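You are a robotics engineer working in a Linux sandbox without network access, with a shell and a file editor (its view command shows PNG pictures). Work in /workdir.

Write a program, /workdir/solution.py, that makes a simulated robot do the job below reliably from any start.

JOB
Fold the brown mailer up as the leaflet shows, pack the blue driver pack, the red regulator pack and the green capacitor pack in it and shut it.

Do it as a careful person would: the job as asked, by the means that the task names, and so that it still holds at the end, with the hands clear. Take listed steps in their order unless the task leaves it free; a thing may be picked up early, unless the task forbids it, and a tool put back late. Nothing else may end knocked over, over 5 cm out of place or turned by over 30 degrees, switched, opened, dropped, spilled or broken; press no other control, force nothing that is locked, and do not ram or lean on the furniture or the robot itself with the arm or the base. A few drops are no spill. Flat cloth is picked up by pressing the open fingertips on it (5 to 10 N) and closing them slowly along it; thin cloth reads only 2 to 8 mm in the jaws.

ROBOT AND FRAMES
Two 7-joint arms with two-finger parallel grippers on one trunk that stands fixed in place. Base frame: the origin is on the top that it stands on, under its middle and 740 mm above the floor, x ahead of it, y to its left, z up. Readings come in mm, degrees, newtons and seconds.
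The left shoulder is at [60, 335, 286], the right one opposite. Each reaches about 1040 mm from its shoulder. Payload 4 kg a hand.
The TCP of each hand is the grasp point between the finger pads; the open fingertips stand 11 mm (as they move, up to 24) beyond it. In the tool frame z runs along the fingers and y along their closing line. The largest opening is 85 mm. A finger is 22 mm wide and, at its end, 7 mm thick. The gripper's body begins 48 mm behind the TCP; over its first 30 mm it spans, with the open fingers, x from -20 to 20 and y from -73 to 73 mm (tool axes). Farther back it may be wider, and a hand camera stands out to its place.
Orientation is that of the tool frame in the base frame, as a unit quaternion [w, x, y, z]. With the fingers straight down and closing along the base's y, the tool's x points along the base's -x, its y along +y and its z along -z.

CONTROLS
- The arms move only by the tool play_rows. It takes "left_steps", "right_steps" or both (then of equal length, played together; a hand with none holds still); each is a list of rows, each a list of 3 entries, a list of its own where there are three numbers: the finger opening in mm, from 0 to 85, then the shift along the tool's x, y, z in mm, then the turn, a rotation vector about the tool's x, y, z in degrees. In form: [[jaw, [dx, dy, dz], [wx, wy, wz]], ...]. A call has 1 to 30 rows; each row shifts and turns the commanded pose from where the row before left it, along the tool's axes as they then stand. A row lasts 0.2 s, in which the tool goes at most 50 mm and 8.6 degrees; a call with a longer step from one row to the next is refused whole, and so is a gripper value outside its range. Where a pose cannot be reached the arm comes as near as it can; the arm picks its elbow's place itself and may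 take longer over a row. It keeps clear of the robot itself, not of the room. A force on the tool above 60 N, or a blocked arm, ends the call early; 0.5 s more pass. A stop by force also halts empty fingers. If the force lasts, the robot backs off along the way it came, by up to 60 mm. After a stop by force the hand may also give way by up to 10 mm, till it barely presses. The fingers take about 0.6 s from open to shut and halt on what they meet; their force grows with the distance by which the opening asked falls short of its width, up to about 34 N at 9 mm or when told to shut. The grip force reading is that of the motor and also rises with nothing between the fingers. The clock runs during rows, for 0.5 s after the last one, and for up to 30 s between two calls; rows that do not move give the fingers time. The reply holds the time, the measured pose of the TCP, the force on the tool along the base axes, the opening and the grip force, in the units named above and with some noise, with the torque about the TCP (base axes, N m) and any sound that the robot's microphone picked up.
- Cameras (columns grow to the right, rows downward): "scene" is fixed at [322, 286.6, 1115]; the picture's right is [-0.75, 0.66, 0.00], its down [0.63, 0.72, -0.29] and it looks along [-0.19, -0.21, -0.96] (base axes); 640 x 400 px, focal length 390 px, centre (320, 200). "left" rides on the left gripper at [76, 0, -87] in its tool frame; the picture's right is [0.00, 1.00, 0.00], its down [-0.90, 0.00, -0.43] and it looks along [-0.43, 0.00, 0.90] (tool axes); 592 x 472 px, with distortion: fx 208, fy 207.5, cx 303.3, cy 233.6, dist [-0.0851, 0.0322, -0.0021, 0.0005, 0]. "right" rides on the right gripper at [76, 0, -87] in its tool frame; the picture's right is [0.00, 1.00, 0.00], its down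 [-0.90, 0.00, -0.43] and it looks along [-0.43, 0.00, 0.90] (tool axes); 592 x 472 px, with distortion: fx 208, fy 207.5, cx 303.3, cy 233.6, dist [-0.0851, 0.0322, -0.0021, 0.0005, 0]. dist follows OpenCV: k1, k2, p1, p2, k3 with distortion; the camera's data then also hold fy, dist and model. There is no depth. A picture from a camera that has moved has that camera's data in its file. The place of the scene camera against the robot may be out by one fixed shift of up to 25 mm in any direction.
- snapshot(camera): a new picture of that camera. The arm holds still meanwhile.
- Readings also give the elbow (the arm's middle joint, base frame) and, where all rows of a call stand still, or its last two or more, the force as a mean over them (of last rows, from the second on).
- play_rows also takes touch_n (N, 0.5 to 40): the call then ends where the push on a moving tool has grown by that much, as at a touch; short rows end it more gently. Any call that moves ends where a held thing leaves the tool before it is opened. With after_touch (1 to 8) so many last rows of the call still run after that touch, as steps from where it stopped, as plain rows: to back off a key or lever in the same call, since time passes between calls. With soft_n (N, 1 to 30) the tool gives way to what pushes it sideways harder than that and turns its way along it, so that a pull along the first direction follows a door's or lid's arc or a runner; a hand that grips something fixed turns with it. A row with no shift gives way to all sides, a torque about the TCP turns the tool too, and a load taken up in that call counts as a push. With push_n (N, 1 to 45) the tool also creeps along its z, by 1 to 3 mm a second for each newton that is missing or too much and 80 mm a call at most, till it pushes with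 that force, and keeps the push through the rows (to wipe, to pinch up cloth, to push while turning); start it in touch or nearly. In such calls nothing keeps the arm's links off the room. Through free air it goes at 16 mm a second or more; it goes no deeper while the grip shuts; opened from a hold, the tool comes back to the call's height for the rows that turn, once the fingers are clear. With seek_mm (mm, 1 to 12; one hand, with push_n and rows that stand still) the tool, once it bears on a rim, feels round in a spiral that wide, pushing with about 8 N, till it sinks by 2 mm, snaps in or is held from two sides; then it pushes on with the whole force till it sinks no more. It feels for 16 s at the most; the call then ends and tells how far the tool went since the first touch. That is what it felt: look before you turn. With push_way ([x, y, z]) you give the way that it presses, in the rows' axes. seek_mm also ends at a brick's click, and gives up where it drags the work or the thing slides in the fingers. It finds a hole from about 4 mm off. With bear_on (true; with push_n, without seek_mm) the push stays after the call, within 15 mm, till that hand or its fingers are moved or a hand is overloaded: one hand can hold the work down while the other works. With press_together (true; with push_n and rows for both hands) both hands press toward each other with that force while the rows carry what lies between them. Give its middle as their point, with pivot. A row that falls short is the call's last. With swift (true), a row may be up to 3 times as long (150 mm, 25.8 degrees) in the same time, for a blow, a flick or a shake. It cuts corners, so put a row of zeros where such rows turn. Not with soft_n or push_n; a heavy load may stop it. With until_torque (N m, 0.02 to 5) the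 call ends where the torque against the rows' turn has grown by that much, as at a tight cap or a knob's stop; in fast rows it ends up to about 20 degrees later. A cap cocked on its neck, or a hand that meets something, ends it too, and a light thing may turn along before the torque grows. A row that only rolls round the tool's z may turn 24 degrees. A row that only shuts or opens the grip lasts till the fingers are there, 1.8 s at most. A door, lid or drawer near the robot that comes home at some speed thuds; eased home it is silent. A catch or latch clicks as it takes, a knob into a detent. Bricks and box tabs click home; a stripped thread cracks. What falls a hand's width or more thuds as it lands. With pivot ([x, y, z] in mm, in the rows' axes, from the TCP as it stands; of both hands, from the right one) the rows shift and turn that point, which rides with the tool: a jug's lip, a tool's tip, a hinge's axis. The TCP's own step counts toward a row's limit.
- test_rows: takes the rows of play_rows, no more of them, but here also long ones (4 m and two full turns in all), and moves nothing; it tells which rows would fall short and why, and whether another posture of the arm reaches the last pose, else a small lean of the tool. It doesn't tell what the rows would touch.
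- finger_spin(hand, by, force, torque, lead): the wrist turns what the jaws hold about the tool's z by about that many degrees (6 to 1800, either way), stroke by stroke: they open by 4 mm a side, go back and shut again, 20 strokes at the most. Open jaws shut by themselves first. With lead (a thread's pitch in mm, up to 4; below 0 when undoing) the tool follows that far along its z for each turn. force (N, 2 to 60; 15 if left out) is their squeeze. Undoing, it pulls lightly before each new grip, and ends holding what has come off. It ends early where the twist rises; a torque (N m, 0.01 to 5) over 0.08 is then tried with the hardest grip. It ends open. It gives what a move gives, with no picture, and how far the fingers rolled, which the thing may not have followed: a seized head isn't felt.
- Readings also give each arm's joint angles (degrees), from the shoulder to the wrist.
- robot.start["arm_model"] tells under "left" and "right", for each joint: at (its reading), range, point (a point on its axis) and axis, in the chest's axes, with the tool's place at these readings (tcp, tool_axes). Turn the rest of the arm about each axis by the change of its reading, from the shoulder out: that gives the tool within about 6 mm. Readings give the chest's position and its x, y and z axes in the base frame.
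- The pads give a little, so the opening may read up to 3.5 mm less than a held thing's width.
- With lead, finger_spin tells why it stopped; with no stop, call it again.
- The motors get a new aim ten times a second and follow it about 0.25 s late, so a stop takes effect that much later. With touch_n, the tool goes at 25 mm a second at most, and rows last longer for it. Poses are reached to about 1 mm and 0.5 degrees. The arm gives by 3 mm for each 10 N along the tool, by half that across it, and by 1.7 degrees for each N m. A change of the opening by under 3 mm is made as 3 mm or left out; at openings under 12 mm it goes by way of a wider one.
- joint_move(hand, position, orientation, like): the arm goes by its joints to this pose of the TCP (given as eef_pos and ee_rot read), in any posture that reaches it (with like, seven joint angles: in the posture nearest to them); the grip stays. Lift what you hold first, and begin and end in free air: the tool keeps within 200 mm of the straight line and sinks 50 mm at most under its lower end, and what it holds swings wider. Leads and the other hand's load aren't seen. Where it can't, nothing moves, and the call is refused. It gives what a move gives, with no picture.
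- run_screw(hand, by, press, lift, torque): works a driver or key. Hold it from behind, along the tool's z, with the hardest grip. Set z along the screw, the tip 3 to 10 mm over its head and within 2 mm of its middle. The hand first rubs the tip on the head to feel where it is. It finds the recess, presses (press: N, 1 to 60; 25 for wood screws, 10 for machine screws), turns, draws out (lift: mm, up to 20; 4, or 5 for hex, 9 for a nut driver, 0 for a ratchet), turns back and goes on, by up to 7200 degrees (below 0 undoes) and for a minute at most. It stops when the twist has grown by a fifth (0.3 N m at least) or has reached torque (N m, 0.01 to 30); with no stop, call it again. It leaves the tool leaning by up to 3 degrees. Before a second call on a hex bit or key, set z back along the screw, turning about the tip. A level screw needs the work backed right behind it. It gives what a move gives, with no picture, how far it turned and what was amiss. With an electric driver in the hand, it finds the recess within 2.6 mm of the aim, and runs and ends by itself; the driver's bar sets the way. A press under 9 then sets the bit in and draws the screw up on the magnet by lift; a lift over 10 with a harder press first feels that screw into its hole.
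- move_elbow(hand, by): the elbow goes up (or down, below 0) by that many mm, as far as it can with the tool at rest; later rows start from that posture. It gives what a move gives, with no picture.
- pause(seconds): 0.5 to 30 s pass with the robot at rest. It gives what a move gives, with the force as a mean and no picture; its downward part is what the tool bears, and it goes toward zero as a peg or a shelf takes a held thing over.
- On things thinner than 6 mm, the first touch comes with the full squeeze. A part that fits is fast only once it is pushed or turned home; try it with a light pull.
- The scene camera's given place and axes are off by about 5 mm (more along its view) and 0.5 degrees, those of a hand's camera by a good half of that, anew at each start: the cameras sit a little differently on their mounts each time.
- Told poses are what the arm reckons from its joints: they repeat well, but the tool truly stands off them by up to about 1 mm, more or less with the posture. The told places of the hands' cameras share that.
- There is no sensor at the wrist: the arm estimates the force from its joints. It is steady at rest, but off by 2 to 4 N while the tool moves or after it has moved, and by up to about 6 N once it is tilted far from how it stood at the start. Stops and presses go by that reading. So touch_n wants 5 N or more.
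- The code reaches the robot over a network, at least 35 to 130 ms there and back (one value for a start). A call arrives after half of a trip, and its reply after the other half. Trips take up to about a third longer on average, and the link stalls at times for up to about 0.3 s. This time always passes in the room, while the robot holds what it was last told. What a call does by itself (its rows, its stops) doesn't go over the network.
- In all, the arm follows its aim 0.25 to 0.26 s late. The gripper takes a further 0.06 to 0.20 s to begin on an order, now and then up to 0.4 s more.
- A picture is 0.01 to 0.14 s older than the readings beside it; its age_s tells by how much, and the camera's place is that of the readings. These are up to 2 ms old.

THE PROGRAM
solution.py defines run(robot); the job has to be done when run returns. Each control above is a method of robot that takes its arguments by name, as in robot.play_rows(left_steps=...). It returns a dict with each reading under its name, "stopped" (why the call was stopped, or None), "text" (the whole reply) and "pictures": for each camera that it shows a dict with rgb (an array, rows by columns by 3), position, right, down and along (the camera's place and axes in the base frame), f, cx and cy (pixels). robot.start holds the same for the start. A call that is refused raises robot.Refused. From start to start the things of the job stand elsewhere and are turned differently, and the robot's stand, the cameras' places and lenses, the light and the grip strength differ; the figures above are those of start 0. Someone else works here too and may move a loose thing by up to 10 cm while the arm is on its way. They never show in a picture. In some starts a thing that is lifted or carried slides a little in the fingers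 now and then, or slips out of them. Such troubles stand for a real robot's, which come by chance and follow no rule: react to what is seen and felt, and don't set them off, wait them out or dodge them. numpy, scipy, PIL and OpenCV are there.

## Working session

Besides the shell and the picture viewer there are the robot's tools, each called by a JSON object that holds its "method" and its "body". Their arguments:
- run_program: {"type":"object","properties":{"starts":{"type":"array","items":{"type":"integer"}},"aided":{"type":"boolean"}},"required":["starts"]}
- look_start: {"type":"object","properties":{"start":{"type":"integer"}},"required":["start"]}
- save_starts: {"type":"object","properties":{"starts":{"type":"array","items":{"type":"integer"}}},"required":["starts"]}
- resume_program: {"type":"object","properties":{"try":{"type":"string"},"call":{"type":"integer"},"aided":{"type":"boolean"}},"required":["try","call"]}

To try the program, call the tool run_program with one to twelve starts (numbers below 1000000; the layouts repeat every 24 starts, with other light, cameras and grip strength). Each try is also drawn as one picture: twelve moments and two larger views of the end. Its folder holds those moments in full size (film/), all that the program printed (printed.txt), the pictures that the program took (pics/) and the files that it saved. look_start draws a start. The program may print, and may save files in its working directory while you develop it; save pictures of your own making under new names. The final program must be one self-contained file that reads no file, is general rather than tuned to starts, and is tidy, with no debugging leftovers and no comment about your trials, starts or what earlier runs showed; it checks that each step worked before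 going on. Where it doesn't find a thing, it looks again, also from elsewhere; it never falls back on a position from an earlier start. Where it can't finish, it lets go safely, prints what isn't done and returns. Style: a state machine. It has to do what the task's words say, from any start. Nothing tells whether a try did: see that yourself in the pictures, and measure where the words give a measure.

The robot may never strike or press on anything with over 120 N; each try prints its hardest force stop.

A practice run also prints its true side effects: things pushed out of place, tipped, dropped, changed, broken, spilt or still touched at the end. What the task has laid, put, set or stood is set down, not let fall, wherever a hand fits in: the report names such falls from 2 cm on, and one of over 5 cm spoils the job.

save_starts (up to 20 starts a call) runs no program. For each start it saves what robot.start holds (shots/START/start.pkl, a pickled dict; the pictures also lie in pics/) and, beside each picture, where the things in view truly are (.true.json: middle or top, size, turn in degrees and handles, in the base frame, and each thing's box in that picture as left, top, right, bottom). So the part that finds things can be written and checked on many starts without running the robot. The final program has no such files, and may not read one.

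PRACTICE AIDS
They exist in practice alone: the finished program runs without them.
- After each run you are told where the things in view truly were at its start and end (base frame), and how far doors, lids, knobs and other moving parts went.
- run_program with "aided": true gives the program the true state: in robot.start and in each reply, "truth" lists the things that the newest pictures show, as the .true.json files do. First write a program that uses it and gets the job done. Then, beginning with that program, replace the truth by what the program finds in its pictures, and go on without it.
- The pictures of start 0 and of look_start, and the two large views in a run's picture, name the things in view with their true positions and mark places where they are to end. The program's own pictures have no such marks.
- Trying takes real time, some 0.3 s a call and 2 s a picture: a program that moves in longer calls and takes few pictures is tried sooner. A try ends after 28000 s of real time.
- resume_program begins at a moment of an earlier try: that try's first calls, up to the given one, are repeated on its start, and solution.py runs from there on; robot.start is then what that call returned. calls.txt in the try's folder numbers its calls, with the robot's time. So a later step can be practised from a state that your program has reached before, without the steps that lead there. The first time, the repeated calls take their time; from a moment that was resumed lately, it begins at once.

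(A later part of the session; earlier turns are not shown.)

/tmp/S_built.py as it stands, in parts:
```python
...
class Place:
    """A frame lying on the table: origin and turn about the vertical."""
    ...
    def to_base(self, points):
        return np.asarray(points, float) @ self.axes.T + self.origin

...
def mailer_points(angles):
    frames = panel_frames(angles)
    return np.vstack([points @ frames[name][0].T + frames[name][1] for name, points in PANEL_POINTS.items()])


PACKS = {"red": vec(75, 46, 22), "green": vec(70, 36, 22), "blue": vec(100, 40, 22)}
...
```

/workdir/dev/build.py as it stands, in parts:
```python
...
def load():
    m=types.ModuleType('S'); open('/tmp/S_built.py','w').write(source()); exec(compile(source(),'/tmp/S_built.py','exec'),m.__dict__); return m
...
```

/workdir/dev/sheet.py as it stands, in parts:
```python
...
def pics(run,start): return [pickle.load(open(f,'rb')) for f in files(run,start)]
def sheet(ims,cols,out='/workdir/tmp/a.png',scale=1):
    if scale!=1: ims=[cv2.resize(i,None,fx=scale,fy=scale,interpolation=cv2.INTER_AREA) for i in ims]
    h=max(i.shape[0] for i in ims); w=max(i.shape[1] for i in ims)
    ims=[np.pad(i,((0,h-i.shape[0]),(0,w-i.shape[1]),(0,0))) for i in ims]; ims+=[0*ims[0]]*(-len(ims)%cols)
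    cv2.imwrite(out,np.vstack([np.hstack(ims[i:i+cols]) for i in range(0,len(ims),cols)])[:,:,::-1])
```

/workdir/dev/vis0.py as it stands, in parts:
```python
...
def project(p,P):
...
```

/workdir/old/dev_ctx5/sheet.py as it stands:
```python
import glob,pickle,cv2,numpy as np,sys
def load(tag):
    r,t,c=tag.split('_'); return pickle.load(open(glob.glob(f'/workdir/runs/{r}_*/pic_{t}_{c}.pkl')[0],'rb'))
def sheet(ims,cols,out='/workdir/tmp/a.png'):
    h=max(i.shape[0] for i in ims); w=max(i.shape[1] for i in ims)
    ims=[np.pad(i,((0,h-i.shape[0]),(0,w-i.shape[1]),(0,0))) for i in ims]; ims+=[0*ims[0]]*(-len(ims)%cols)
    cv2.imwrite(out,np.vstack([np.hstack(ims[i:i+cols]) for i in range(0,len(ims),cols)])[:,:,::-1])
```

```bash
cd /workdir; cat runs/048_start8/log.txt | cut -c1-200 | tail -45; cat dev/mock.py; cat dev/b_kin.py
```

```text
resume /workdir/runs/047_start8/state_0950.2.pkl 950.0
950.0 == lid  |215,137,2 y16 t0| F=89 B=90 L=-18 T=67 fe-=90 be-=90 o-=90 t-=90 i-=90 w-=88 fe+=90 be+=90 o+=90 t+=88 i+=91 w+=91 tab[90.4  0.8] tab[-90.3   0.6]
   plan 3s: ('way 2 by right', [(['right'], '(196.0, -2.0, 31.0 deg)')], [])
961.1 play R[-25 -63 151] F[0 0 2] g32 |215,137,2 y16 t0| 
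964.2 play R[-25 -61 76] F[-1 0 2] g3 |215,136,2 y16 t0| 
967.2 play R[-65 -193 76] F[0 -2 1] g3 |196,-2,2 y31 t0| 
970.3 play  |196,-2,2 y31 t0| 
981.7 play L[109 -8 145] F[-1 -4 -1] g66 |196,-2,2 y31 t0| 
984.2 play L[110 -10 81] F[4 -2 20] g68 |196,-3,2 y31 t0| o+=90 tab[90.3  0.7]
989.4 play L[110 -10 81] F[3 -2 19] g68 |196,-3,2 y31 t0| 
991.5 play L[111 -9 81] F[3 -2 19] g68 R[0 94 234] F[0 -0 0] g85 |196,-3,2 y31 t0| 
992.8 play L[111 -9 81] F[3 -2 19] g68 R[-0 65 181] F[-0 1 -1] g85 |196,-3,2 y31 t0| 
994.0 play L[111 -9 81] F[3 -2 19] g68 R[-0 26 186] F[1 1 -1] g85 |196,-3,2 y31 t0| L=-2
995.0 play L[111 -9 81] F[3 -2 19] g68 R[-0 4 177] F[0 3 -0] g85 |196,-3,2 y31 t0| L=13
995.9 play L[111 -9 81] F[4 -2 18] g68 R[0 -9 161] F[-0 3 2] g85 |196,-3,2 y31 t0| L=27
997.1 play L[111 -9 81] F[2 -3 18] g68 R[-0 -3 158] F[1 0 2] g68 |196,-4,2 y32 t0| L=30 T=71
998.7 play L[111 -10 80] F[2 -3 17] g68 R[0 -12 149] F[-0 -1 3] g62 |196,-5,2 y32 t0| L=36 T=86
999.9 play L[111 -9 80] F[3 -3 17] g68 R[0 -18 140] F[1 -2 4] g56 |196,-5,2 y32 t0| L=42 T=100
1001.0 play L[111 -9 80] F[3 -3 17] g68 R[-0 -24 132] F[1 -3 5] g51 |196,-5,2 y32 t0| L=48 T=107
   stopped 1003: stopped in row 3 (right hand): the held thing left the tool; the commanded pose is now the measured one
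1002.9 play L[112 -10 82] F[2 -4 2] g66 R[0 -28 126] F[1 -0 3] g48 |196,-5,2 y32 t0| L=52 T=112
1003.7 play L[111 -10 81] F[2 -4 21] g68 R[0 -28 126] F[1 -0 2] g48 |196,-5,2 y32 t0| 
1004.5 play L[111 -10 81] F[2 -4 21] g68 R[0 -28 125] F[1 -1 4] g48 |196,-5,2 y32 t0| L=53
1005.7 play L[111 -9 81] F[2 -4 21] g68 R[-0 -33 116] F[1 -3 4] g48 |196,-5,2 y32 t0| L=59
1006.8 play L[111 -9 81] F[2 -4 21] g68 R[-0 -38 106] F[1 -3 3] g48 |196,-5,2 y32 t0| L=65
1010.4 play L[111 -9 80] F[2 -4 21] g67 R[0 -36 88] F[-1 -0 14] g48 |196,-4,2 y32 t0| L=91 T=88 w-=89
1017.9 paus L[111 -9 80] F[2 -4 21] g67 R[0 -36 88] F[-1 -0 14] g48 |196,-4,2 y32 t0| 
1020.1 play L[111 -9 80] F[2 -4 22] g67 R[-0 -36 133] F[0 -1 -2] g47 |196,-4,2 y32 t0| 
1021.6 play L[111 -9 80] F[3 -4 21] g67 |196,-4,2 y32 t0| 
   stopped 1028: stopped in row 7 (left hand): the held thing left the tool; the commanded pose is now the measured one
1027.8 play L[144 -7 145] F[-0 -5 -1] g65 |196,-5,2 y32 t0| o+=90 tab[90.2  0.8]
1030.4 play  |196,-5,2 y32 t0| 
1034.6 play  |196,-5,2 y32 t0| 
1038.1 play  |196,-5,2 y32 t0| 
1038.1 == lid  |196,-5,2 y32 t0| F=89 B=91 L=91 T=88 fe-=90 be-=90 o-=90 t-=89 i-=90 w-=89 fe+=90 be+=90 o+=90 t+=88 i+=91 w+=91 tab[90.2  0.8] tab[-90.3   0.6]
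1038.1 == end done  |196,-5,2 y32 t0| F=89 B=91 L=91 T=88 fe-=90 be-=90 o-=90 t-=89 i-=90 w-=89 fe+=90 be+=90 o+=90 t+=88 i+=91 w+=91 tab[90.2  0.8] tab[-90.3   0.6]
# kinematic stand-in for the robot: tests planning and code paths offline (dev only)
import sys,os,json,glob,pickle,time; sys.path.insert(0,'/workdir/dev')
os.environ['OMP_NUM_THREADS']=os.environ['OPENBLAS_NUM_THREADS']='1'
import numpy as np, build, rooms
from scipy.spatial.transform import Rotation as Ro
S=build.load()
EXTRA={3:{'red':(230,180,20)},16:{'red':(250,330,40)},22:{'green':(150,-470,30)}}
class Mock:
    class Refused(Exception): pass
    def __init__(s,i):
        s.start=pickle.load(open(f'/workdir/shots/{i}/start.pkl','rb')); s.r=dict(s.start); s.arms={h:S.Arm(h,s.start) for h in S.HANDS}; s.job=None; s.calls=0; s.notes=[]
    def set(s,h,at,R,jaw,q=None):
        x,y,z,w=Ro.from_matrix(R).as_quat(); s.r[h+'_eef_pos']=at; s.r[h+'_ee_rot']=[w,x,y,z]
        sl,j,e,_=s.arms[h].follow(at[None,None],R[None,None]); s.r[h+'_joint angles']=j[0,0]; s.r[h+'_elbow']=e[0,0]
        if jaw is not None:
            w=max(jaw,3)
            if s.job.grasp and jaw==0: w=s.job.grasp.width-1
            s.r[h+'_grip_width']=w
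        return sl[0]
    def get(s,h):
        w,x,y,z=s.r[h+'_ee_rot']; return np.array(s.r[h+'_eef_pos'],float),Ro.from_quat([x,y,z,w]).as_matrix()
    def rep(s,dt): s.r['t']+=dt; s.calls+=1; return {**s.r,'stopped':None}
    def play_rows(s,left_steps=None,right_steps=None,**k):
        for h,rows in(('left',left_steps),('right',right_steps)):
            if rows:
                at,R=s.get(h); n=len(rows); assert n<=30
                for jaw,d,w in rows:
                    assert np.linalg.norm(d)<=50 and np.linalg.norm(w)<=(24 if np.linalg.norm(d)<1e-6 and np.hypot(w[0],w[1])<1e-6 else 8.6) and 0<=jaw<=85,(jaw,d,w)
                    at=at+R@d; R=R@Ro.from_rotvec(w,degrees=True).as_matrix()
                if s.set(h,at,R,jaw)<0: s.notes.append('SLACK')
        return s.rep(0.2*n+0.5)
    def joint_move(s,hand,position,orientation,like):
        w,x,y,z=orientation; dt=np.abs(np.array(like)-s.r[hand+'_joint angles']).max()/20+1
        s.set(hand,np.array(position),Ro.from_quat([x,y,z,w]).as_matrix(),None); s.r[hand+'_joint angles']=np.array(like); return s.rep(dt)
    def snapshot(s,camera): return {'pictures':{camera:None}}
    def test_rows(s,**k): return {'text':''}
    def pause(s,seconds): return s.rep(seconds)
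AFTER={'front':89,'back':65,'lid':-12,'back ear':88,'front ear':88,'outer':90,'top':90,'inner':90,'wing':91,'flap':67}
class MockJob(S.Job):
    grasp=None
    def see_mailer(s,*a,**k): pass
    def see_pack(s,*a,**k): pass
    def inspect(s,free,*a,**k):
        for p in ((-70,-30,0),(70,110,0)): s.look_down(s.place.to_base(p))
        for n in free: s.angles[n]=AFTER[n if isinstance(n,str) else n[0]]
        if any(n[0]=='outer' for n in free) or s.angles['outer',1]+s.angles['outer',-1]>80: s.angles['back']=89
        if s.state=='lid': s.angles.update(lid=90,flap=90)
    def pick(s,h,g): s.grasp=g; super().pick(h,g)
    def set_down(s,h,p): super().set_down(h,p); s.grasp=None
    def set_aside(s,name,*a):
        super().set_aside(name,*a); p=s.loose[name]; s.out+='[%s>%.0f,%.0f]'%(name[0],p.x,p.y)
    def carry_path(s,*a):
        r=super().carry_path(*a); s.out+='J' if r is None else 'H' if max(p.at[2] for p in r)>200 else ''; return r
    def plan(s,ways,shapes=({},)):
        p=super().plan(ways,shapes)
        if p and not p.blocking:
            q=p.drags[-1][1][-1] if p.drags else s.place
            s.out+=' %s:%s%d'%(s.state[:2],p.worker[0],ways.index(p.way))+('*%d(%.0f,%.0f,%.0f)'%(len(p.drags),q.x,q.y,S.wrap(q.yaw)) if p.drags else '')
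        return p
def setup(i):
    T={}
    for f in glob.glob(f'/workdir/shots/{i}/pics/*.true.json'):
        for t in json.load(open(f))['things']: T[t['name']]=t
    P=lambda t:S.Place(*t['centre'][:2],t['yaw'])
    m=Mock(i); j=MockJob(m); m.job=j; j.room=rooms.room(S,i); j.place=P(T['brown mailer']); j.out=''
    j.loose={n.split()[0]:P(t) for n,t in T.items() if n.endswith('pack') and 'goal' not in n}; j.loose.update({k:S.Place(*v) for k,v in EXTRA.get(i,{}).items()})
    return m,j
def sim(i,until='done'):
    m,j=setup(i); j.state='make_room'; t=time.process_time()
    try:
        for h in S.HANDS: j.rise(h)
        for x,y in((340,400),(290,110)):
            for h in S.HANDS: j.look_around(h,x,y*S.SIDE[h])
        for n in range(40):
            if j.state in('done',until): break
            j.state=getattr(j,j.state)()
            if len(j.out)>330: break
    except S.Trouble as e: j.out+=' TROUBLE(%s) %s'%(j.state,e)
    print('%2d t=%.0f calls=%d cpu=%.0f'%(i,m.r['t'],m.calls,time.process_time()-t),j.out,*set(m.notes),flush=True)
if __name__=='__main__':
    from multiprocessing import Pool
    L=[int(a) for a in sys.argv[1:]] or range(24)
    Pool(2).map(sim,L,1)


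# ---------------------------------------------------------------- arm model

SWIVELS = np.float32([0, -15, 15, -30, 30])
HAND_BALLS = np.float32([(0, 0, -250, 48), (0, 0, -200, 48), (0, 0, -155, 46), (-12, 0, -105, 46), (65, 0, -160, 42),
                         (72, 0, -105, 34), (0, 40, -65, 30), (0, -40, -65, 30), (0, 0, -30, 28), (0, 0, 8, 15)])
ARM_BALLS = np.float32([*[55] * 4, *[50] * 4, *HAND_BALLS[:, 3]])


def bearing(y, x):
    return np.degrees(np.arctan2(y, x))


def unwound(angles, period):
    """Angles along the last axis with their jumps by whole periods taken out."""
    jumps = np.rint(np.diff(angles, prepend=angles[..., :1]) / period)
    return angles - period * np.cumsum(jumps, -1)


class Arm:
    """Shoulder-elbow-wrist model of one arm, for choosing among ways to do a step."""

    def __init__(self, hand, start):
        model = start["arm_model"][hand]
        points = np.array(model["point"]) + np.array(start["chest position"])
        tcp = np.array(model["tcp"]) + np.array(start["chest position"])
        self.hand = hand
        self.shoulder = np.float32([points[0][0], points[0][1], points[1][2]])
        self.upper, self.fore, self.tool = (float(np.linalg.norm(b - a)) for a, b in
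                                            ((points[1], points[3]), (points[3], points[5]), (points[5], tcp)))
        self.limits = [float(high) for _, high in model["range"]]
        self.mirror = -float(np.sign(model["axis"][0][2]))
        x, y, _ = np.array(model["tool_axes"]) @ (points[5] - points[3])
        self.roll_zero = 90.0 * round((model["at"][6] * self.mirror - bearing(y, -x)) / 90.0 + 2 * (model["at"][5] < 0))

    def follow(self, at, axes):
        """For m paths of n poses each: the least slack to the joints' limits (degrees) with the best
        swivel of the elbow, and the joint angles, elbows and wrists along the way."""
        at, axes = np.float32(at), np.float32(axes)
        wrist = at - self.tool * axes[..., 2]
        reach = np.sqrt(dot(wrist - self.shoulder, wrist - self.shoulder))
        along = (wrist - self.shoulder) / reach[..., None]
        left = np.stack([-along[..., 1], along[..., 0], 0 * reach], -1) / np.hypot(along[..., :1], along[..., 1:2])
        up = np.cross(along, left)
        first, second = (np.arccos(np.clip((a ** 2 + reach ** 2 - b ** 2) / (2 * a * reach), -1, 1))
                         for a, b in ((self.upper, self.fore), (self.fore, self.upper)))
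        bend, c, s = np.degrees(first + second), np.cos(second), np.sin(second)
        rise, sway = cos(SWIVELS)[:, None, None], sin(SWIVELS)[:, None, None]
        x, y, z = ([dot(axes[..., i], way) for way in (along, up, left)] for i in range(3))
        fore_x, fore_y, fore_z = (c * t[0] - s * (rise * t[1] + sway * t[2]) for t in (x, y, z))
        plain = bearing(rise * z[2] - sway * z[1], -c * (rise * z[1] + sway * z[2]) - s * z[0])
        roll = unwound(plain, 180)
        roll -= 180 * np.sign(roll[..., :1]) * (np.abs(roll[..., :1]) > 125)
        flips = np.rint((roll - plain) / 180)
        pitch = np.degrees(np.arccos(np.clip(fore_z, -1, 1)))
        spin = unwound(wrap(bearing(fore_y, -fore_x) + self.roll_zero + 180 * flips), 360)
        slack = np.minimum.reduce([self.limits[4] - np.abs(roll), self.limits[5] - pitch, self.limits[6] - np.abs(spin),
                                   75 - np.abs(np.diff(roll, prepend=roll[..., :1]))]).min(2)
        slack = np.minimum(slack, np.minimum(2 * (self.limits[3] - bend), bend - 10).min(1)) - np.abs(SWIVELS)[:, None] / 4
        best = np.minimum(slack, 25).argmax(0)
        pick = best, np.arange(len(at))
        out = rise[best] * up + sway[best] * left
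        upper = np.cos(first)[..., None] * along + np.sin(first)[..., None] * out
        joints = np.stack([*self.shoulder_joints(upper, np.cross(out, along)), bend, self.mirror * roll[pick],
                           pitch[pick] * (1 - 2 * (flips[pick] % 2)), self.mirror * spin[pick]], -1)
        return slack[pick], joints, self.shoulder + self.upper * upper, wrist

    def shoulder_joints(self, upper, hinge):
        """The first three joint angles, from the directions of the upper arm and of the elbow's axis."""
        across = upper[..., 0] * hinge[..., 1] - upper[..., 1] * hinge[..., 0]
        sign = np.where(across < 0, -1, 1)
        return (-self.mirror * bearing(sign * upper[..., 1], sign * upper[..., 0]),
                sign * np.degrees(np.arccos(np.clip(upper[..., 2], -1, 1))),
                self.mirror * bearing(sign * hinge[..., 2], sign * across))

    def balls(self, at, axes, elbow, wrist):
        """Centres of the balls (radii in ARM_BALLS) that cover the arm and its hand."""
        upper = [self.shoulder + share * (elbow - self.shoulder) for share in (0.4, 0.6, 0.8, 1.0)]
        fore = [elbow + share * (wrist - elbow) for share in (0.25, 0.5, 0.75, 1.0)]
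        hand = at[..., None, :] + HAND_BALLS[:, :3] @ np.swapaxes(axes, -1, -2)
        return np.concatenate([np.stack(upper + fore, -2), hand], -2, dtype=np.float32)


def postures(joints):
    """This posture, its twin with the shoulder turned half round, and one with the elbow straight up;
    first the one that leaves the shoulder most room on the way down."""
    first, second, third = joints[:3]
    twin, level = [wrap(first + 180), -second, wrap(third + 180)], [first - third, second, 0]
    order = [twin, level, joints[:3]] if second < 0 and abs(third) > 40 else [joints[:3], level, twin]
    return [np.concatenate([shoulder, joints[3:]]) for shoulder in order]


def sampled(path):
    """Places and axes along a path, at fairly even steps and at its lowest and most leaning."""
    poses, dense = path[:1], spread(path[0], [p.moved() for p in path[1:]], 110.0, 20.0)
    marked = [min(dense, key=lambda p: p.at[2]), max(dense, key=lambda p: p.axes[2, 2]), dense[-1]]
    for pose in dense:
        if pose in marked or np.linalg.norm(pose.at - poses[-1].at) / 40 + angle_between(pose, poses[-1]) / 12 > 1:
            poses.append(pose)
    return np.array([p.at for p in poses]), np.array([p.axes for p in poses])


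def gap(centres, radii, other_centres, other_radii):
    """Least distance between two sets of balls, over the last two axes of each."""
    apart = np.sqrt(sum((centres[..., :, None, i] - other_centres[..., None, :, i]) ** 2 for i in range(3)))
    return (apart - radii[:, None] - other_radii).min((-1, -2))
```

View /workdir/runs/048_start8/film.png

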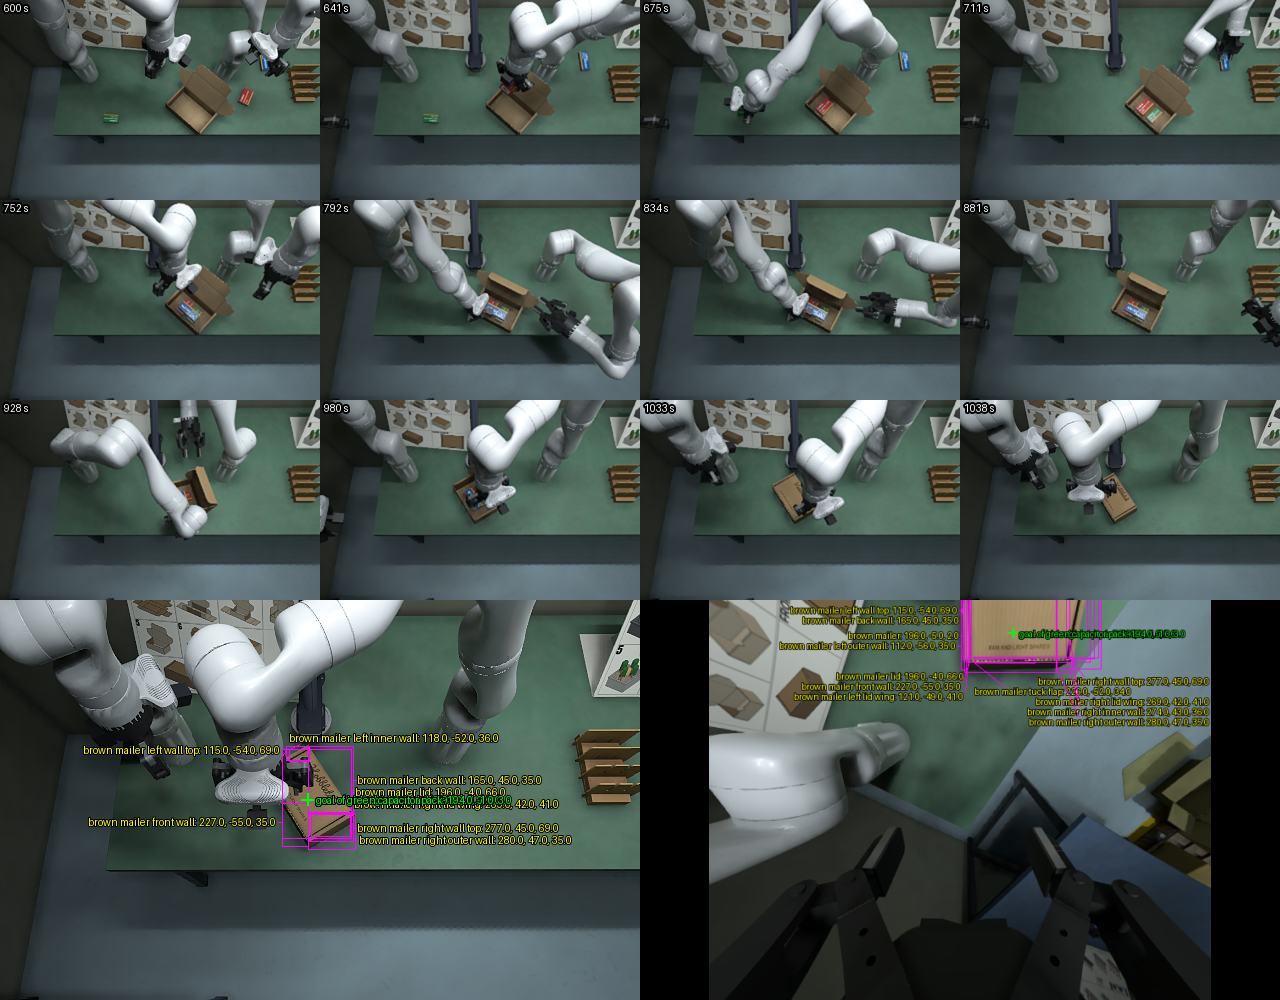

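```bash
cd /workdir; mkdir -p old/dev_ctx6; cp dev/*.py old/dev_ctx6/
cat dev/sheet.py dev/vis0.py dev/rooms.py dev/post.py dev/go.sh dev/lg.sh dev/build.py; ls runs | tail -30; for s in 0 1 2 4 8 16 21 22; do echo $s $(ls runs/044_start$s/pic_*.pkl | wc -l); done; ls runs/04[678]_start8/pic_*.pkl | wc -l
```

```text
import glob,pickle,cv2,numpy as np,sys
def files(run,start): return sorted(glob.glob(f'/workdir/runs/{run}_start{start}/pic_*.pkl'),key=lambda f:f.split('pic_')[1])
def pics(run,start): return [pickle.load(open(f,'rb')) for f in files(run,start)]
def sheet(ims,cols,out='/workdir/tmp/a.png',scale=1):
    if scale!=1: ims=[cv2.resize(i,None,fx=scale,fy=scale,interpolation=cv2.INTER_AREA) for i in ims]
    h=max(i.shape[0] for i in ims); w=max(i.shape[1] for i in ims)
    ims=[np.pad(i,((0,h-i.shape[0]),(0,w-i.shape[1]),(0,0))) for i in ims]; ims+=[0*ims[0]]*(-len(ims)%cols)
    cv2.imwrite(out,np.vstack([np.hstack(ims[i:i+cols]) for i in range(0,len(ims),cols)])[:,:,::-1])
import numpy as np, cv2
def project(p,P):
    P=np.asarray(P,float); d=P-p['position']
    z=d@p['along']; x=d@p['right']/z; y=d@p['down']/z
    if 'dist' in p:
        k1,k2,p1,p2,k3=p['dist']; r2=x*x+y*y; f=1+k1*r2+k2*r2**2+k3*r2**3
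        x,y=x*f+2*p1*x*y+p2*(r2+2*x*x), y*f+p1*(r2+2*y*y)+2*p2*x*y
    u=p['cx']+p['f']*x; v=p['cy']+p.get('fy',p['f'])*y
    bad=z<5
    return np.stack([np.where(bad,-1e3,u),np.where(bad,-1e3,v)],-1)
def ortho(p,o,M,x0,x1,y0,y1,s=2,z=3):
    xs=np.arange(x0,x1,1/s); ys=np.arange(y1,y0,-1/s)
    X,Y=np.meshgrid(xs,ys); P=o+np.stack([X,Y,0*X+z],-1)@M.T
    uv=project(p,P).astype(np.float32)
    return cv2.remap(p['rgb'],uv[...,0],uv[...,1],cv2.INTER_CUBIC)
# hand-made table maps per layout (dev only)
import numpy as np
EDGE={0:(315,-410),3:(435,-745),5:(470,-760),6:(410,-625),7:(405,-715),8:(360,-470),9:(410,-615),10:(365,-465),11:(460,-760),12:(410,-555),13:(415,-520),14:(425,-610),15:(455,-670),16:(365,-570),17:(470,-615),18:(460,-505),19:(410,-520),20:(365,-570),21:(515,-700),22:(315,-605),23:(375,-570)}
WALL={1:(640,565),2:(635,570),4:(650,960)}
def room(S,n):
    n%=24; c=S.Room.cells(); x,y=c[...,0],c[...,1]
    if n in EDGE:
        e,r=EDGE[n]; top=(x<e)&(x>e-710)&(y>r)
        cl=((y>r+1130)&(x<e-100))|((x<min(-10,e-440))&(y<r+470))|(x<e-710)
        return S.Room(top,cl,e+330)
    e,l=WALL[n]; top=(x<e)&(x>e-700)&(y<l)
    def box(cx,cy,a,b,yaw):
        p=S.Place(cx,cy,yaw).from_base(c); return (abs(p[...,0])<a/2+5)&(abs(p[...,1])<b/2+5)
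    L={1:(475,315,-79),2:(428,330,-85),4:(512,729,-93)}[n]; d=l-960
    cl=box(L[0],L[1],420,193,L[2])|box(e-168,-428+d,420,193,-90)|box(e-450,-330+d,340,160,-90)|(y>l+150)
    return S.Room(top,cl,e)
# rebuild a mock job from a saved state + last picture's readings (dev only)
import sys; sys.path.insert(0,'/workdir/dev')
from mock import *
import sheet
sys.modules['S']=S
np.set_printoptions(precision=0,suppress=True,linewidth=200)
def state(run,start,k=-1):
    f=sorted(glob.glob(f'/workdir/runs/{run}_start{start}/state_*.pkl'))[k]
    d,key,aim,st,truth,rep=pickle.load(open(f,'rb'))
    m=Mock(start%24); j=MockJob(m); m.job=j; arms=j.arms; j.__dict__.update(d); j.arms=arms; j.out=''; j.state=st
    m.r.update({k:v for k,v in rep.items() if k.startswith(('left','right'))}); j.hands.reading=dict(m.r); j.hands.aim=aim
    return m,j
#!/bin/bash
# usage: go.sh 'begin args' 'drive args' [extra code]
cat > /workdir/solution.py <<F
import sys; sys.path.insert(0,'/workdir/dev')
from run import *
def run(robot):
    job,state,spy=begin(robot,$1)
    $3
    drive(job,state,$2)
F
cd /workdir && python3 -c "import solution"
#!/bin/bash
d=$(ls -d /workdir/runs/$1*|tail -1); cut -c1-${2:-170} $d/log.txt | awk '!/play/ || /=/'
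import glob,sys,types
def source(): return ''.join(open(f).read() for f in sorted(glob.glob('/workdir/dev/[a-z]_*.py')))
def load():
    m=types.ModuleType('S'); open('/tmp/S_built.py','w').write(source()); exec(compile(source(),'/tmp/S_built.py','exec'),m.__dict__); return m
if __name__=='__main__': open('/workdir/solution.py','w').write(source())
031_start17
032_start17
033_start17
033_start41
033_start65
033_start89
034_start17
034_start8
035_start11
035_start17
036_start11
037_start11
038_start11
039_start11
040_start11
041_start11
042_start11
043_start11
044_start0
044_start1
044_start16
044_start2
044_start21
044_start22
044_start4
044_start8
045_start22
046_start8
047_start8
048_start8
0 39
1 16
2 17
4 23
8 77
16 43
21 19
22 36
49
```

```bash
cd /workdir; dev/py -c "
from sheet import *
P=pics('044',1)[:16]
sheet([p['pic']['rgb'] for p in P],4,0.62)
"
```

```text
Traceback (most recent call last):
  File "<string>", line 4, in <module>
    sheet([p['pic']['rgb'] for p in P],4,0.62)
    ~~~~~^^^^^^^^^^^^^^^^^^^^^^^^^^^^^^^^^^^^^
  File "/workdir/dev/sheet.py", line 8, in sheet
    cv2.imwrite(out,np.vstack([np.hstack(ims[i:i+cols]) for i in range(0,len(ims),cols)])[:,:,::-1])
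    ~~~~~~~~~~~^^^^^^^^^^^^^^^^^^^^^^^^^^^^^^^^^^^^^^^^^^^^^^^^^^^^^^^^^^^^^^^^^^^^^^^^^^^^^^^^^^^^^
cv2.error: OpenCV(4.12.0) :-1: error: (-5:Bad argument) in function 'imwrite'
> Overload resolution failed:
>  - Expected 'filename' to be a str or path-like object
>  - Expected 'filename' to be a str or path-like object
```

View /workdir/tmp/a.png

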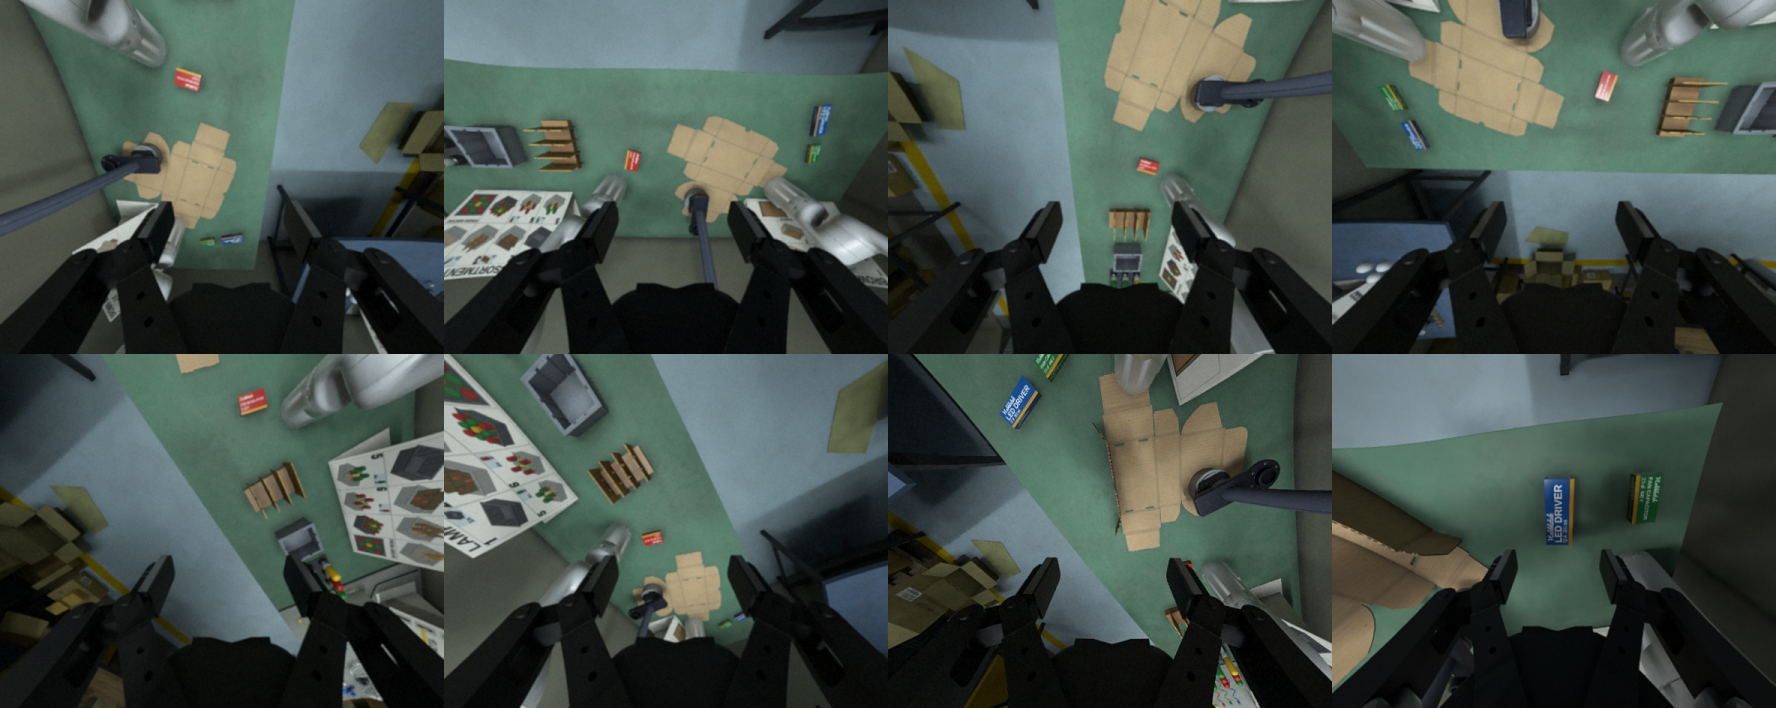

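```bash
cd /workdir; dev/py -c "
from sheet import *
P=pics('044',1)[:16]
sheet([p['pic']['rgb'] for p in P],4,scale=0.7)
"
```

```text
(no output)
```

View /workdir/tmp/a.png

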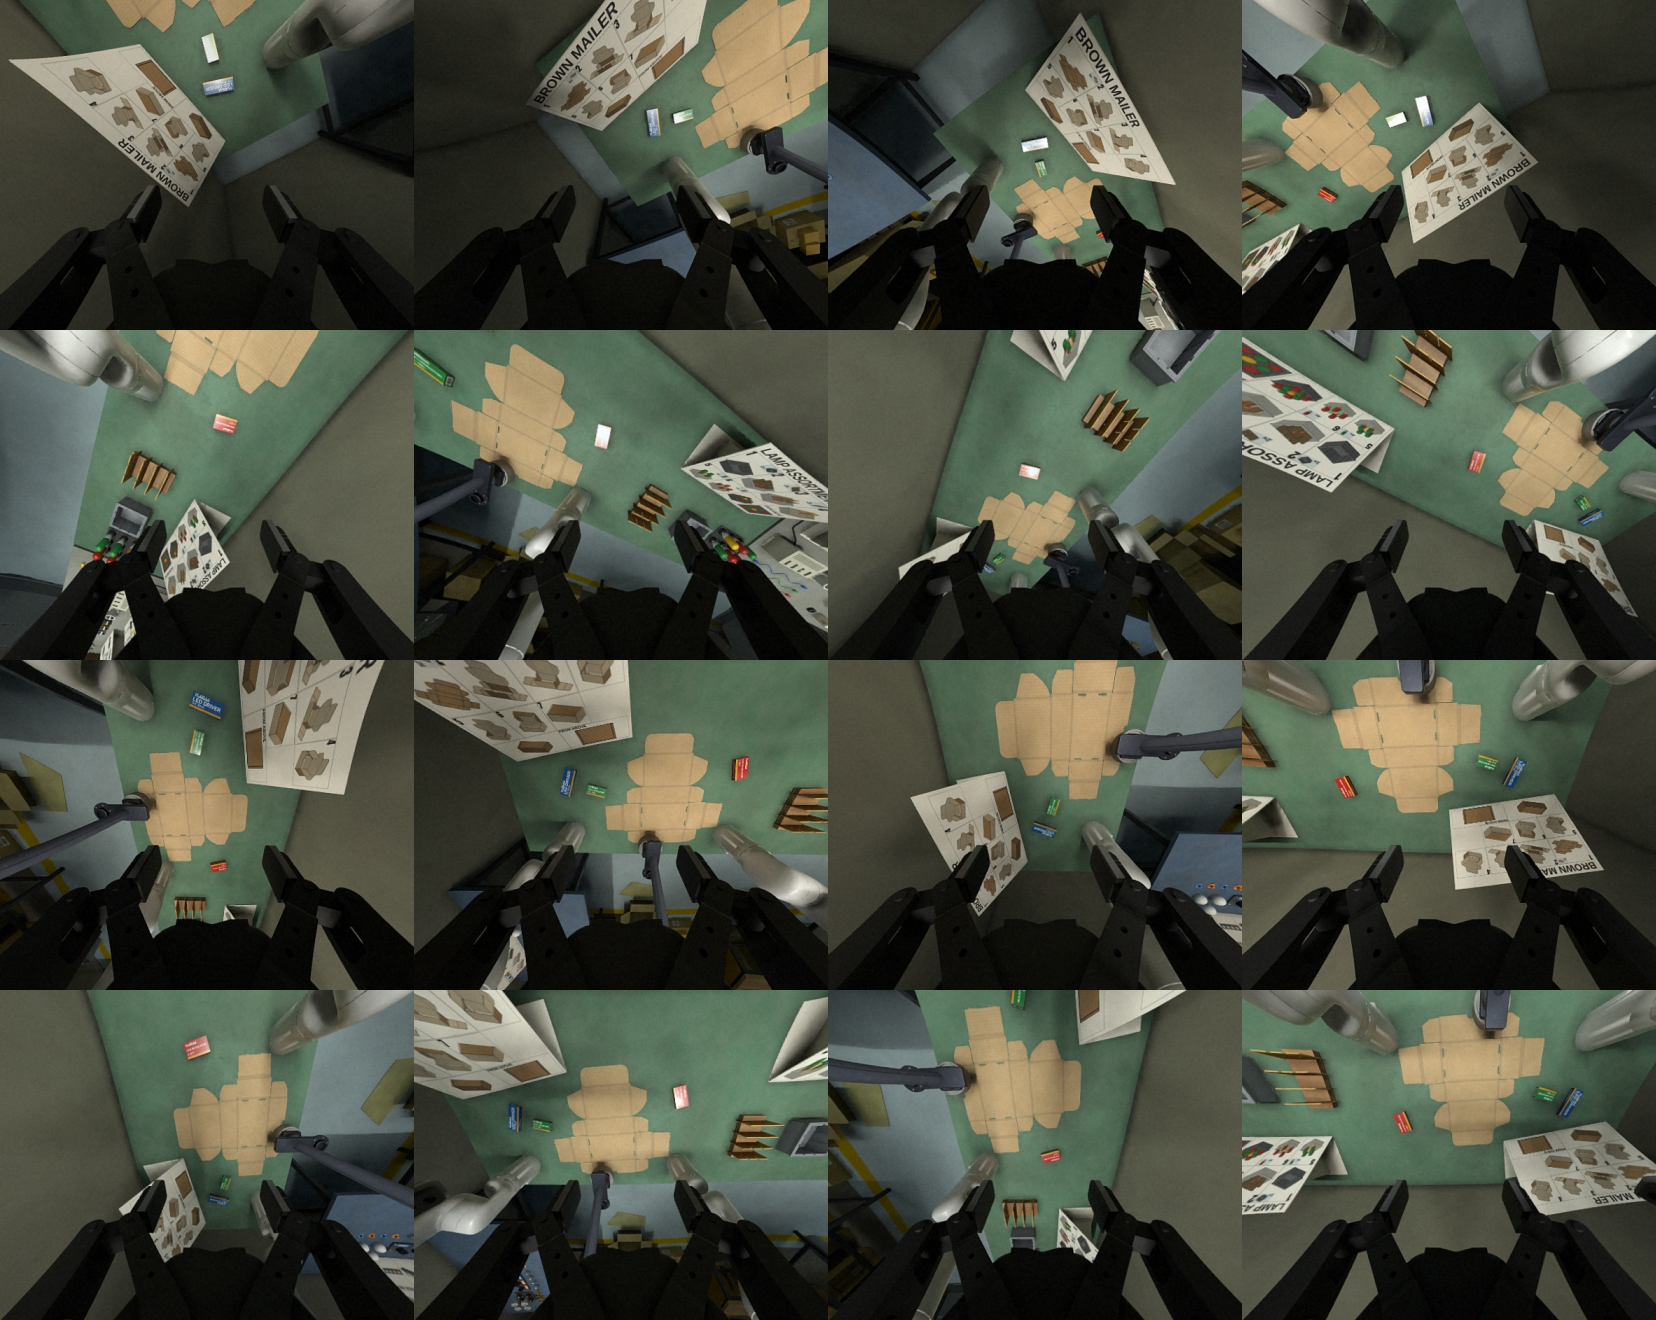

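```bash
cd /workdir; cat > dev/t_col.py <<'E'
from sheet import *
from vis0 import project
import build,json
S=build.load()
np.set_printoptions(precision=2,suppress=True,linewidth=200)
PN={'red':'red regulator pack','green':'green capacitor pack','blue':'blue driver pack'}
def feat(rgb):
    l=np.log(np.float32(rgb)+6); return np.dstack([l[...,0]-l[...,1],l[...,2]-l[...,1],l[...,1]])
def samp(p,F,P):
    uv=project(p,P); ok=(uv[:,0]>2)&(uv[:,0]<588)&(uv[:,1]>2)&(uv[:,1]<250); uv=np.rint(uv[ok]).astype(int)
    return F[uv[:,1],uv[:,0]]
for st in (0,1,2,4,8,16,21,22):
    P=pics('044',st)[:16]; T=P[-1]['truth']
    for cam in('left','right'):
        R={k:[] for k in('table','card',*PN)}
        for q in P:
            if q['camera']!=cam: continue
            p=q['pic']; F=feat(p['rgb']); G=F[:250]; g=G[(G[...,0]<-0.15)&(G[...,1]<-0.08)]; t=np.median(g,0); R['table'].append(t)
            pl=lambda n:S.Place(*T[n]['centre'][:2],T[n]['yaw'])
            c=samp(p,F,pl('brown mailer').to_base(S.mailer_points({})*0.9))
            if len(c)>80: R['card'].append(np.median(c,0)-t)
            for n in PN:
                pts=np.array([(x,y,1) for x in np.linspace(-.4,.4,9) for y in np.linspace(-.4,.4,7)])*S.PACKS[n]
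                c=samp(p,F,pl(PN[n]).to_base(pts))
                if len(c)>50: R[n].append(np.median(c,0)-t)
        print(st,cam[0],'T',np.median(R['table'],0),'sd',np.std(R['table'],0)[:2],*[f'{k[0]}{np.median(v,0)}' for k,v in R.items() if k!='table' and v])
E
mv dev/t_col.py dev/tcol.py; dev/py dev/tcol.py
dev/py -c "
from sheet import *
P=pics('044',0)[:16]
sheet([p['pic']['rgb'][:330] for p in P],4,scale=0.7)
"
```

```text
0 l T [-0.27 -0.15  4.74] sd [0. 0.] c[ 0.39 -0.08  0.28] r[0.66 0.12 0.13] g[-0.15 -0.23 -0.  ] b[0.06 0.36 0.02]
0 r T [-0.25 -0.15  4.74] sd [0.01 0.01] c[ 0.39 -0.09  0.32] r[ 0.98  0.05 -0.18] g[-0.15 -0.21  0.18] b[0.07 0.34 0.2 ]
1 l T [-0.22 -0.23  4.68] sd [0.01 0.01] c[ 0.39 -0.08  0.39] r[ 1.08  0.02 -0.41] g[ 0.01 -0.04  0.52] b[0.08 0.34 0.13]
1 r T [-0.25 -0.21  4.8 ] sd [0. 0.] c[ 0.39 -0.09  0.3 ] r[0.59 0.13 0.19] g[-0.18 -0.24 -0.05] b[-0.09  0.41 -0.37]
2 l T [-0.24 -0.24  4.56] sd [0.01 0.01] c[ 0.39 -0.09  0.4 ] r[ 0.91  0.02 -0.11] g[-0.07 -0.12  0.25] b[0.04 0.35 0.33]
2 r T [-0.18 -0.27  4.66] sd [0. 0.] c[ 0.39 -0.09  0.32] r[ 0.88  0.08 -0.19] g[-0.26 -0.24 -0.2 ] b[-0.06  0.39  0.05]
4 l T [-0.25 -0.14  4.58] sd [0. 0.] c[ 0.4  -0.1   0.22] r[0.54 0.14 0.44] g[-0.16 -0.28  0.12] b[-0.01  0.43  0.06]
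4 r T [-0.3  -0.11  4.57] sd [0. 0.] c[ 0.4  -0.09  0.32] r[0.67 0.13 0.21]
8 l T [-0.31 -0.14  4.85] sd [0. 0.] c[ 0.4  -0.08  0.26] r[ 0.84  0.09 -0.1 ] g[-0.16 -0.21  0.04] b[-0.02  0.4  -0.01]
8 r T [-0.29 -0.15  4.77] sd [0.01 0.01] c[ 0.39 -0.08  0.34] r[ 1.01  0.03 -0.25] g[ 0.04 -0.02  0.52] b[-0.03  0.4   0.12]
16 l T [-0.28 -0.17  4.74] sd [0.01 0.  ] c[ 0.39 -0.1   0.34] r[ 0.98  0.03 -0.39] g[-0.19 -0.32  0.13] b[-0.    0.39  0.07]
16 r T [-0.26 -0.2   4.48] sd [0.01 0.  ] c[ 0.4  -0.09  0.35] r[ 0.92  0.   -0.17] g[-0.11 -0.17  0.15] b[0.04 0.38 0.18]
21 l T [-0.3  -0.14  4.82] sd [0. 0.] c[ 0.39 -0.08  0.25] r[ 0.86  0.08 -0.11] g[-0.16 -0.19  0.06] b[ 0.02  0.37 -0.04]
21 r T [-0.29 -0.14  4.69] sd [0. 0.] c[ 0.4  -0.09  0.22] r[ 1.09  0.04 -0.32] g[-0.18 -0.21  0.11] b[0.02 0.37 0.18]
22 l T [-0.2  -0.2   4.66] sd [0. 0.] c[ 0.39 -0.1   0.32] r[ 0.9   0.07 -0.28] b[-0.02  0.39  0.02]
22 r T [-0.22 -0.2   4.7 ] sd [0.01 0.  ] c[ 0.39 -0.09  0.31] r[ 0.95  0.02 -0.37] g[-0.12 -0.26 -0.2 ] b[0.07 0.38 0.25]
```

View /workdir/tmp/a.png

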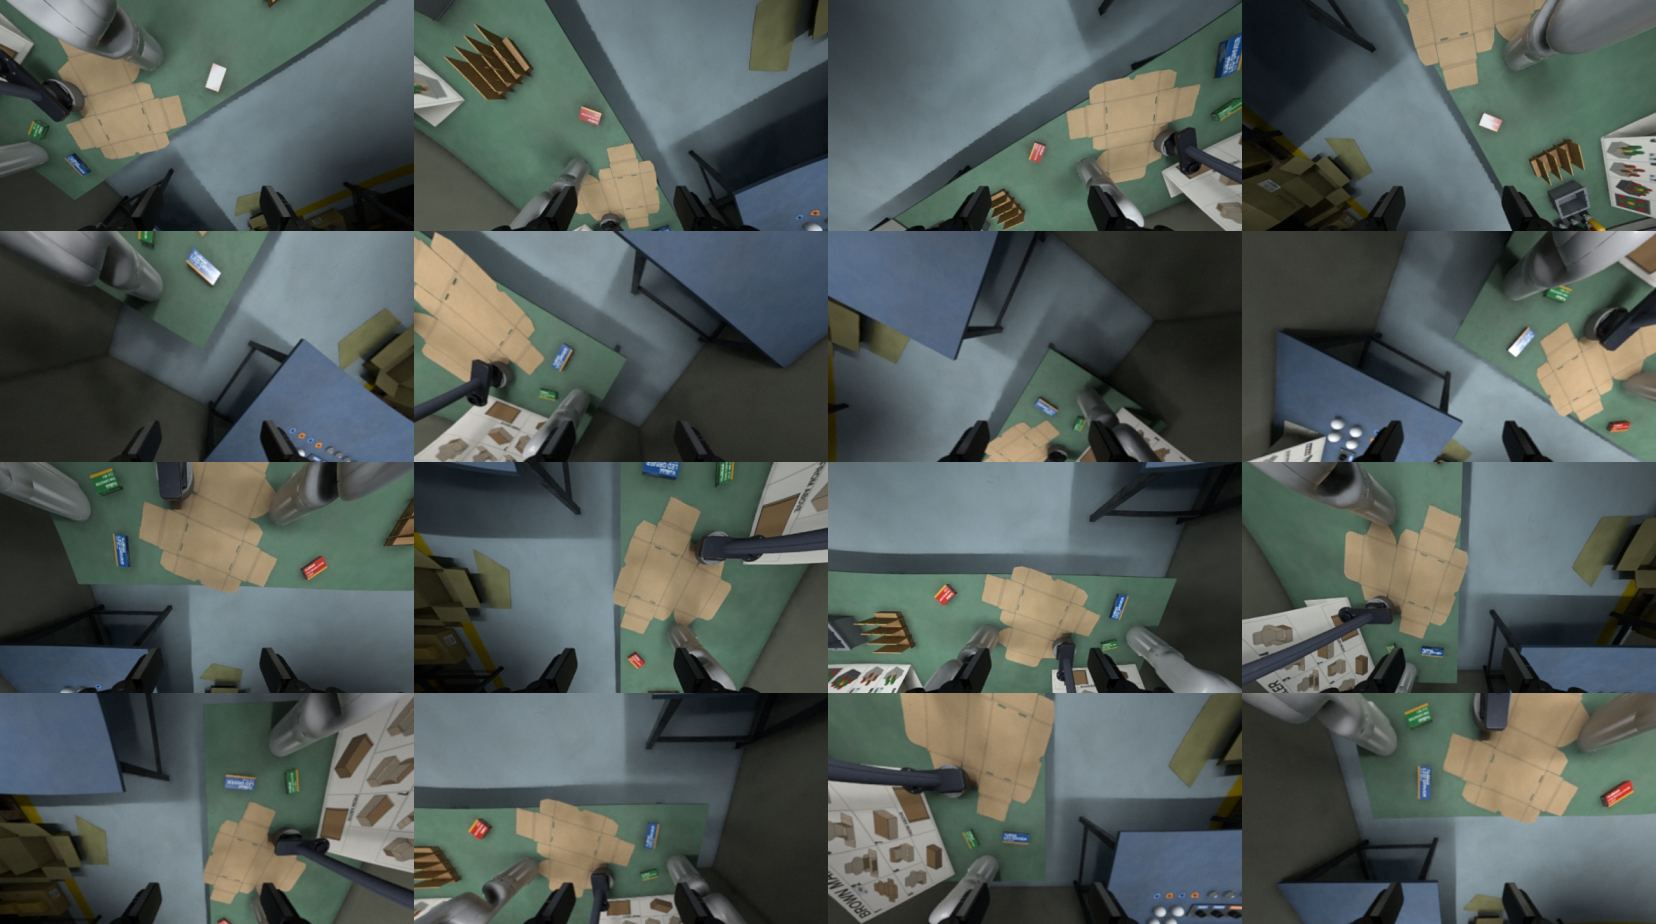

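```bash
cd /workdir; dev/py -c "
from sheet import *
from vis0 import project
P=[p for r in('044','046','047','048') for p in pics(r,8) if p['tag'][0]=='inspect']
print(len(P),[p['tag'][1][-1] if p['tag'][1] else '-' for p in P[::2]])
ims=[]
for q in P:
    c=q['truth']['brown mailer']['centre']; u,v=np.rint(project(q['pic'],[c[0],c[1],40])).astype(int)
    im=np.pad(q['pic']['rgb'],((200,200),(200,200),(0,0)))[v+200-110:v+200+110,u+200-130:u+200+130]; ims.append(im)
sel=[2,3,4,5,6,7,8,9,10,11,18,19,20,21,-6,-5,-4,-3,-2,-1]
sheet([cv2.resize(ims[i],None,fx=1.3,fy=1.3,interpolation=cv2.INTER_CUBIC) for i in sel],5)
"
```

```text
50 ['front', 'lid', ('front ear', 1), ('front ear', -1), ('inner', -1), ('inner', 1), '-', '-', '-', 'flap', ('wing', 1), ('wing', 1), ('wing', 1), ('wing', -1), ('inner', -1), ('inner', 1), '-', '-', '-', 'flap', ('wing', 1), ('wing', -1), 'flap', 'flap', 'flap']
```

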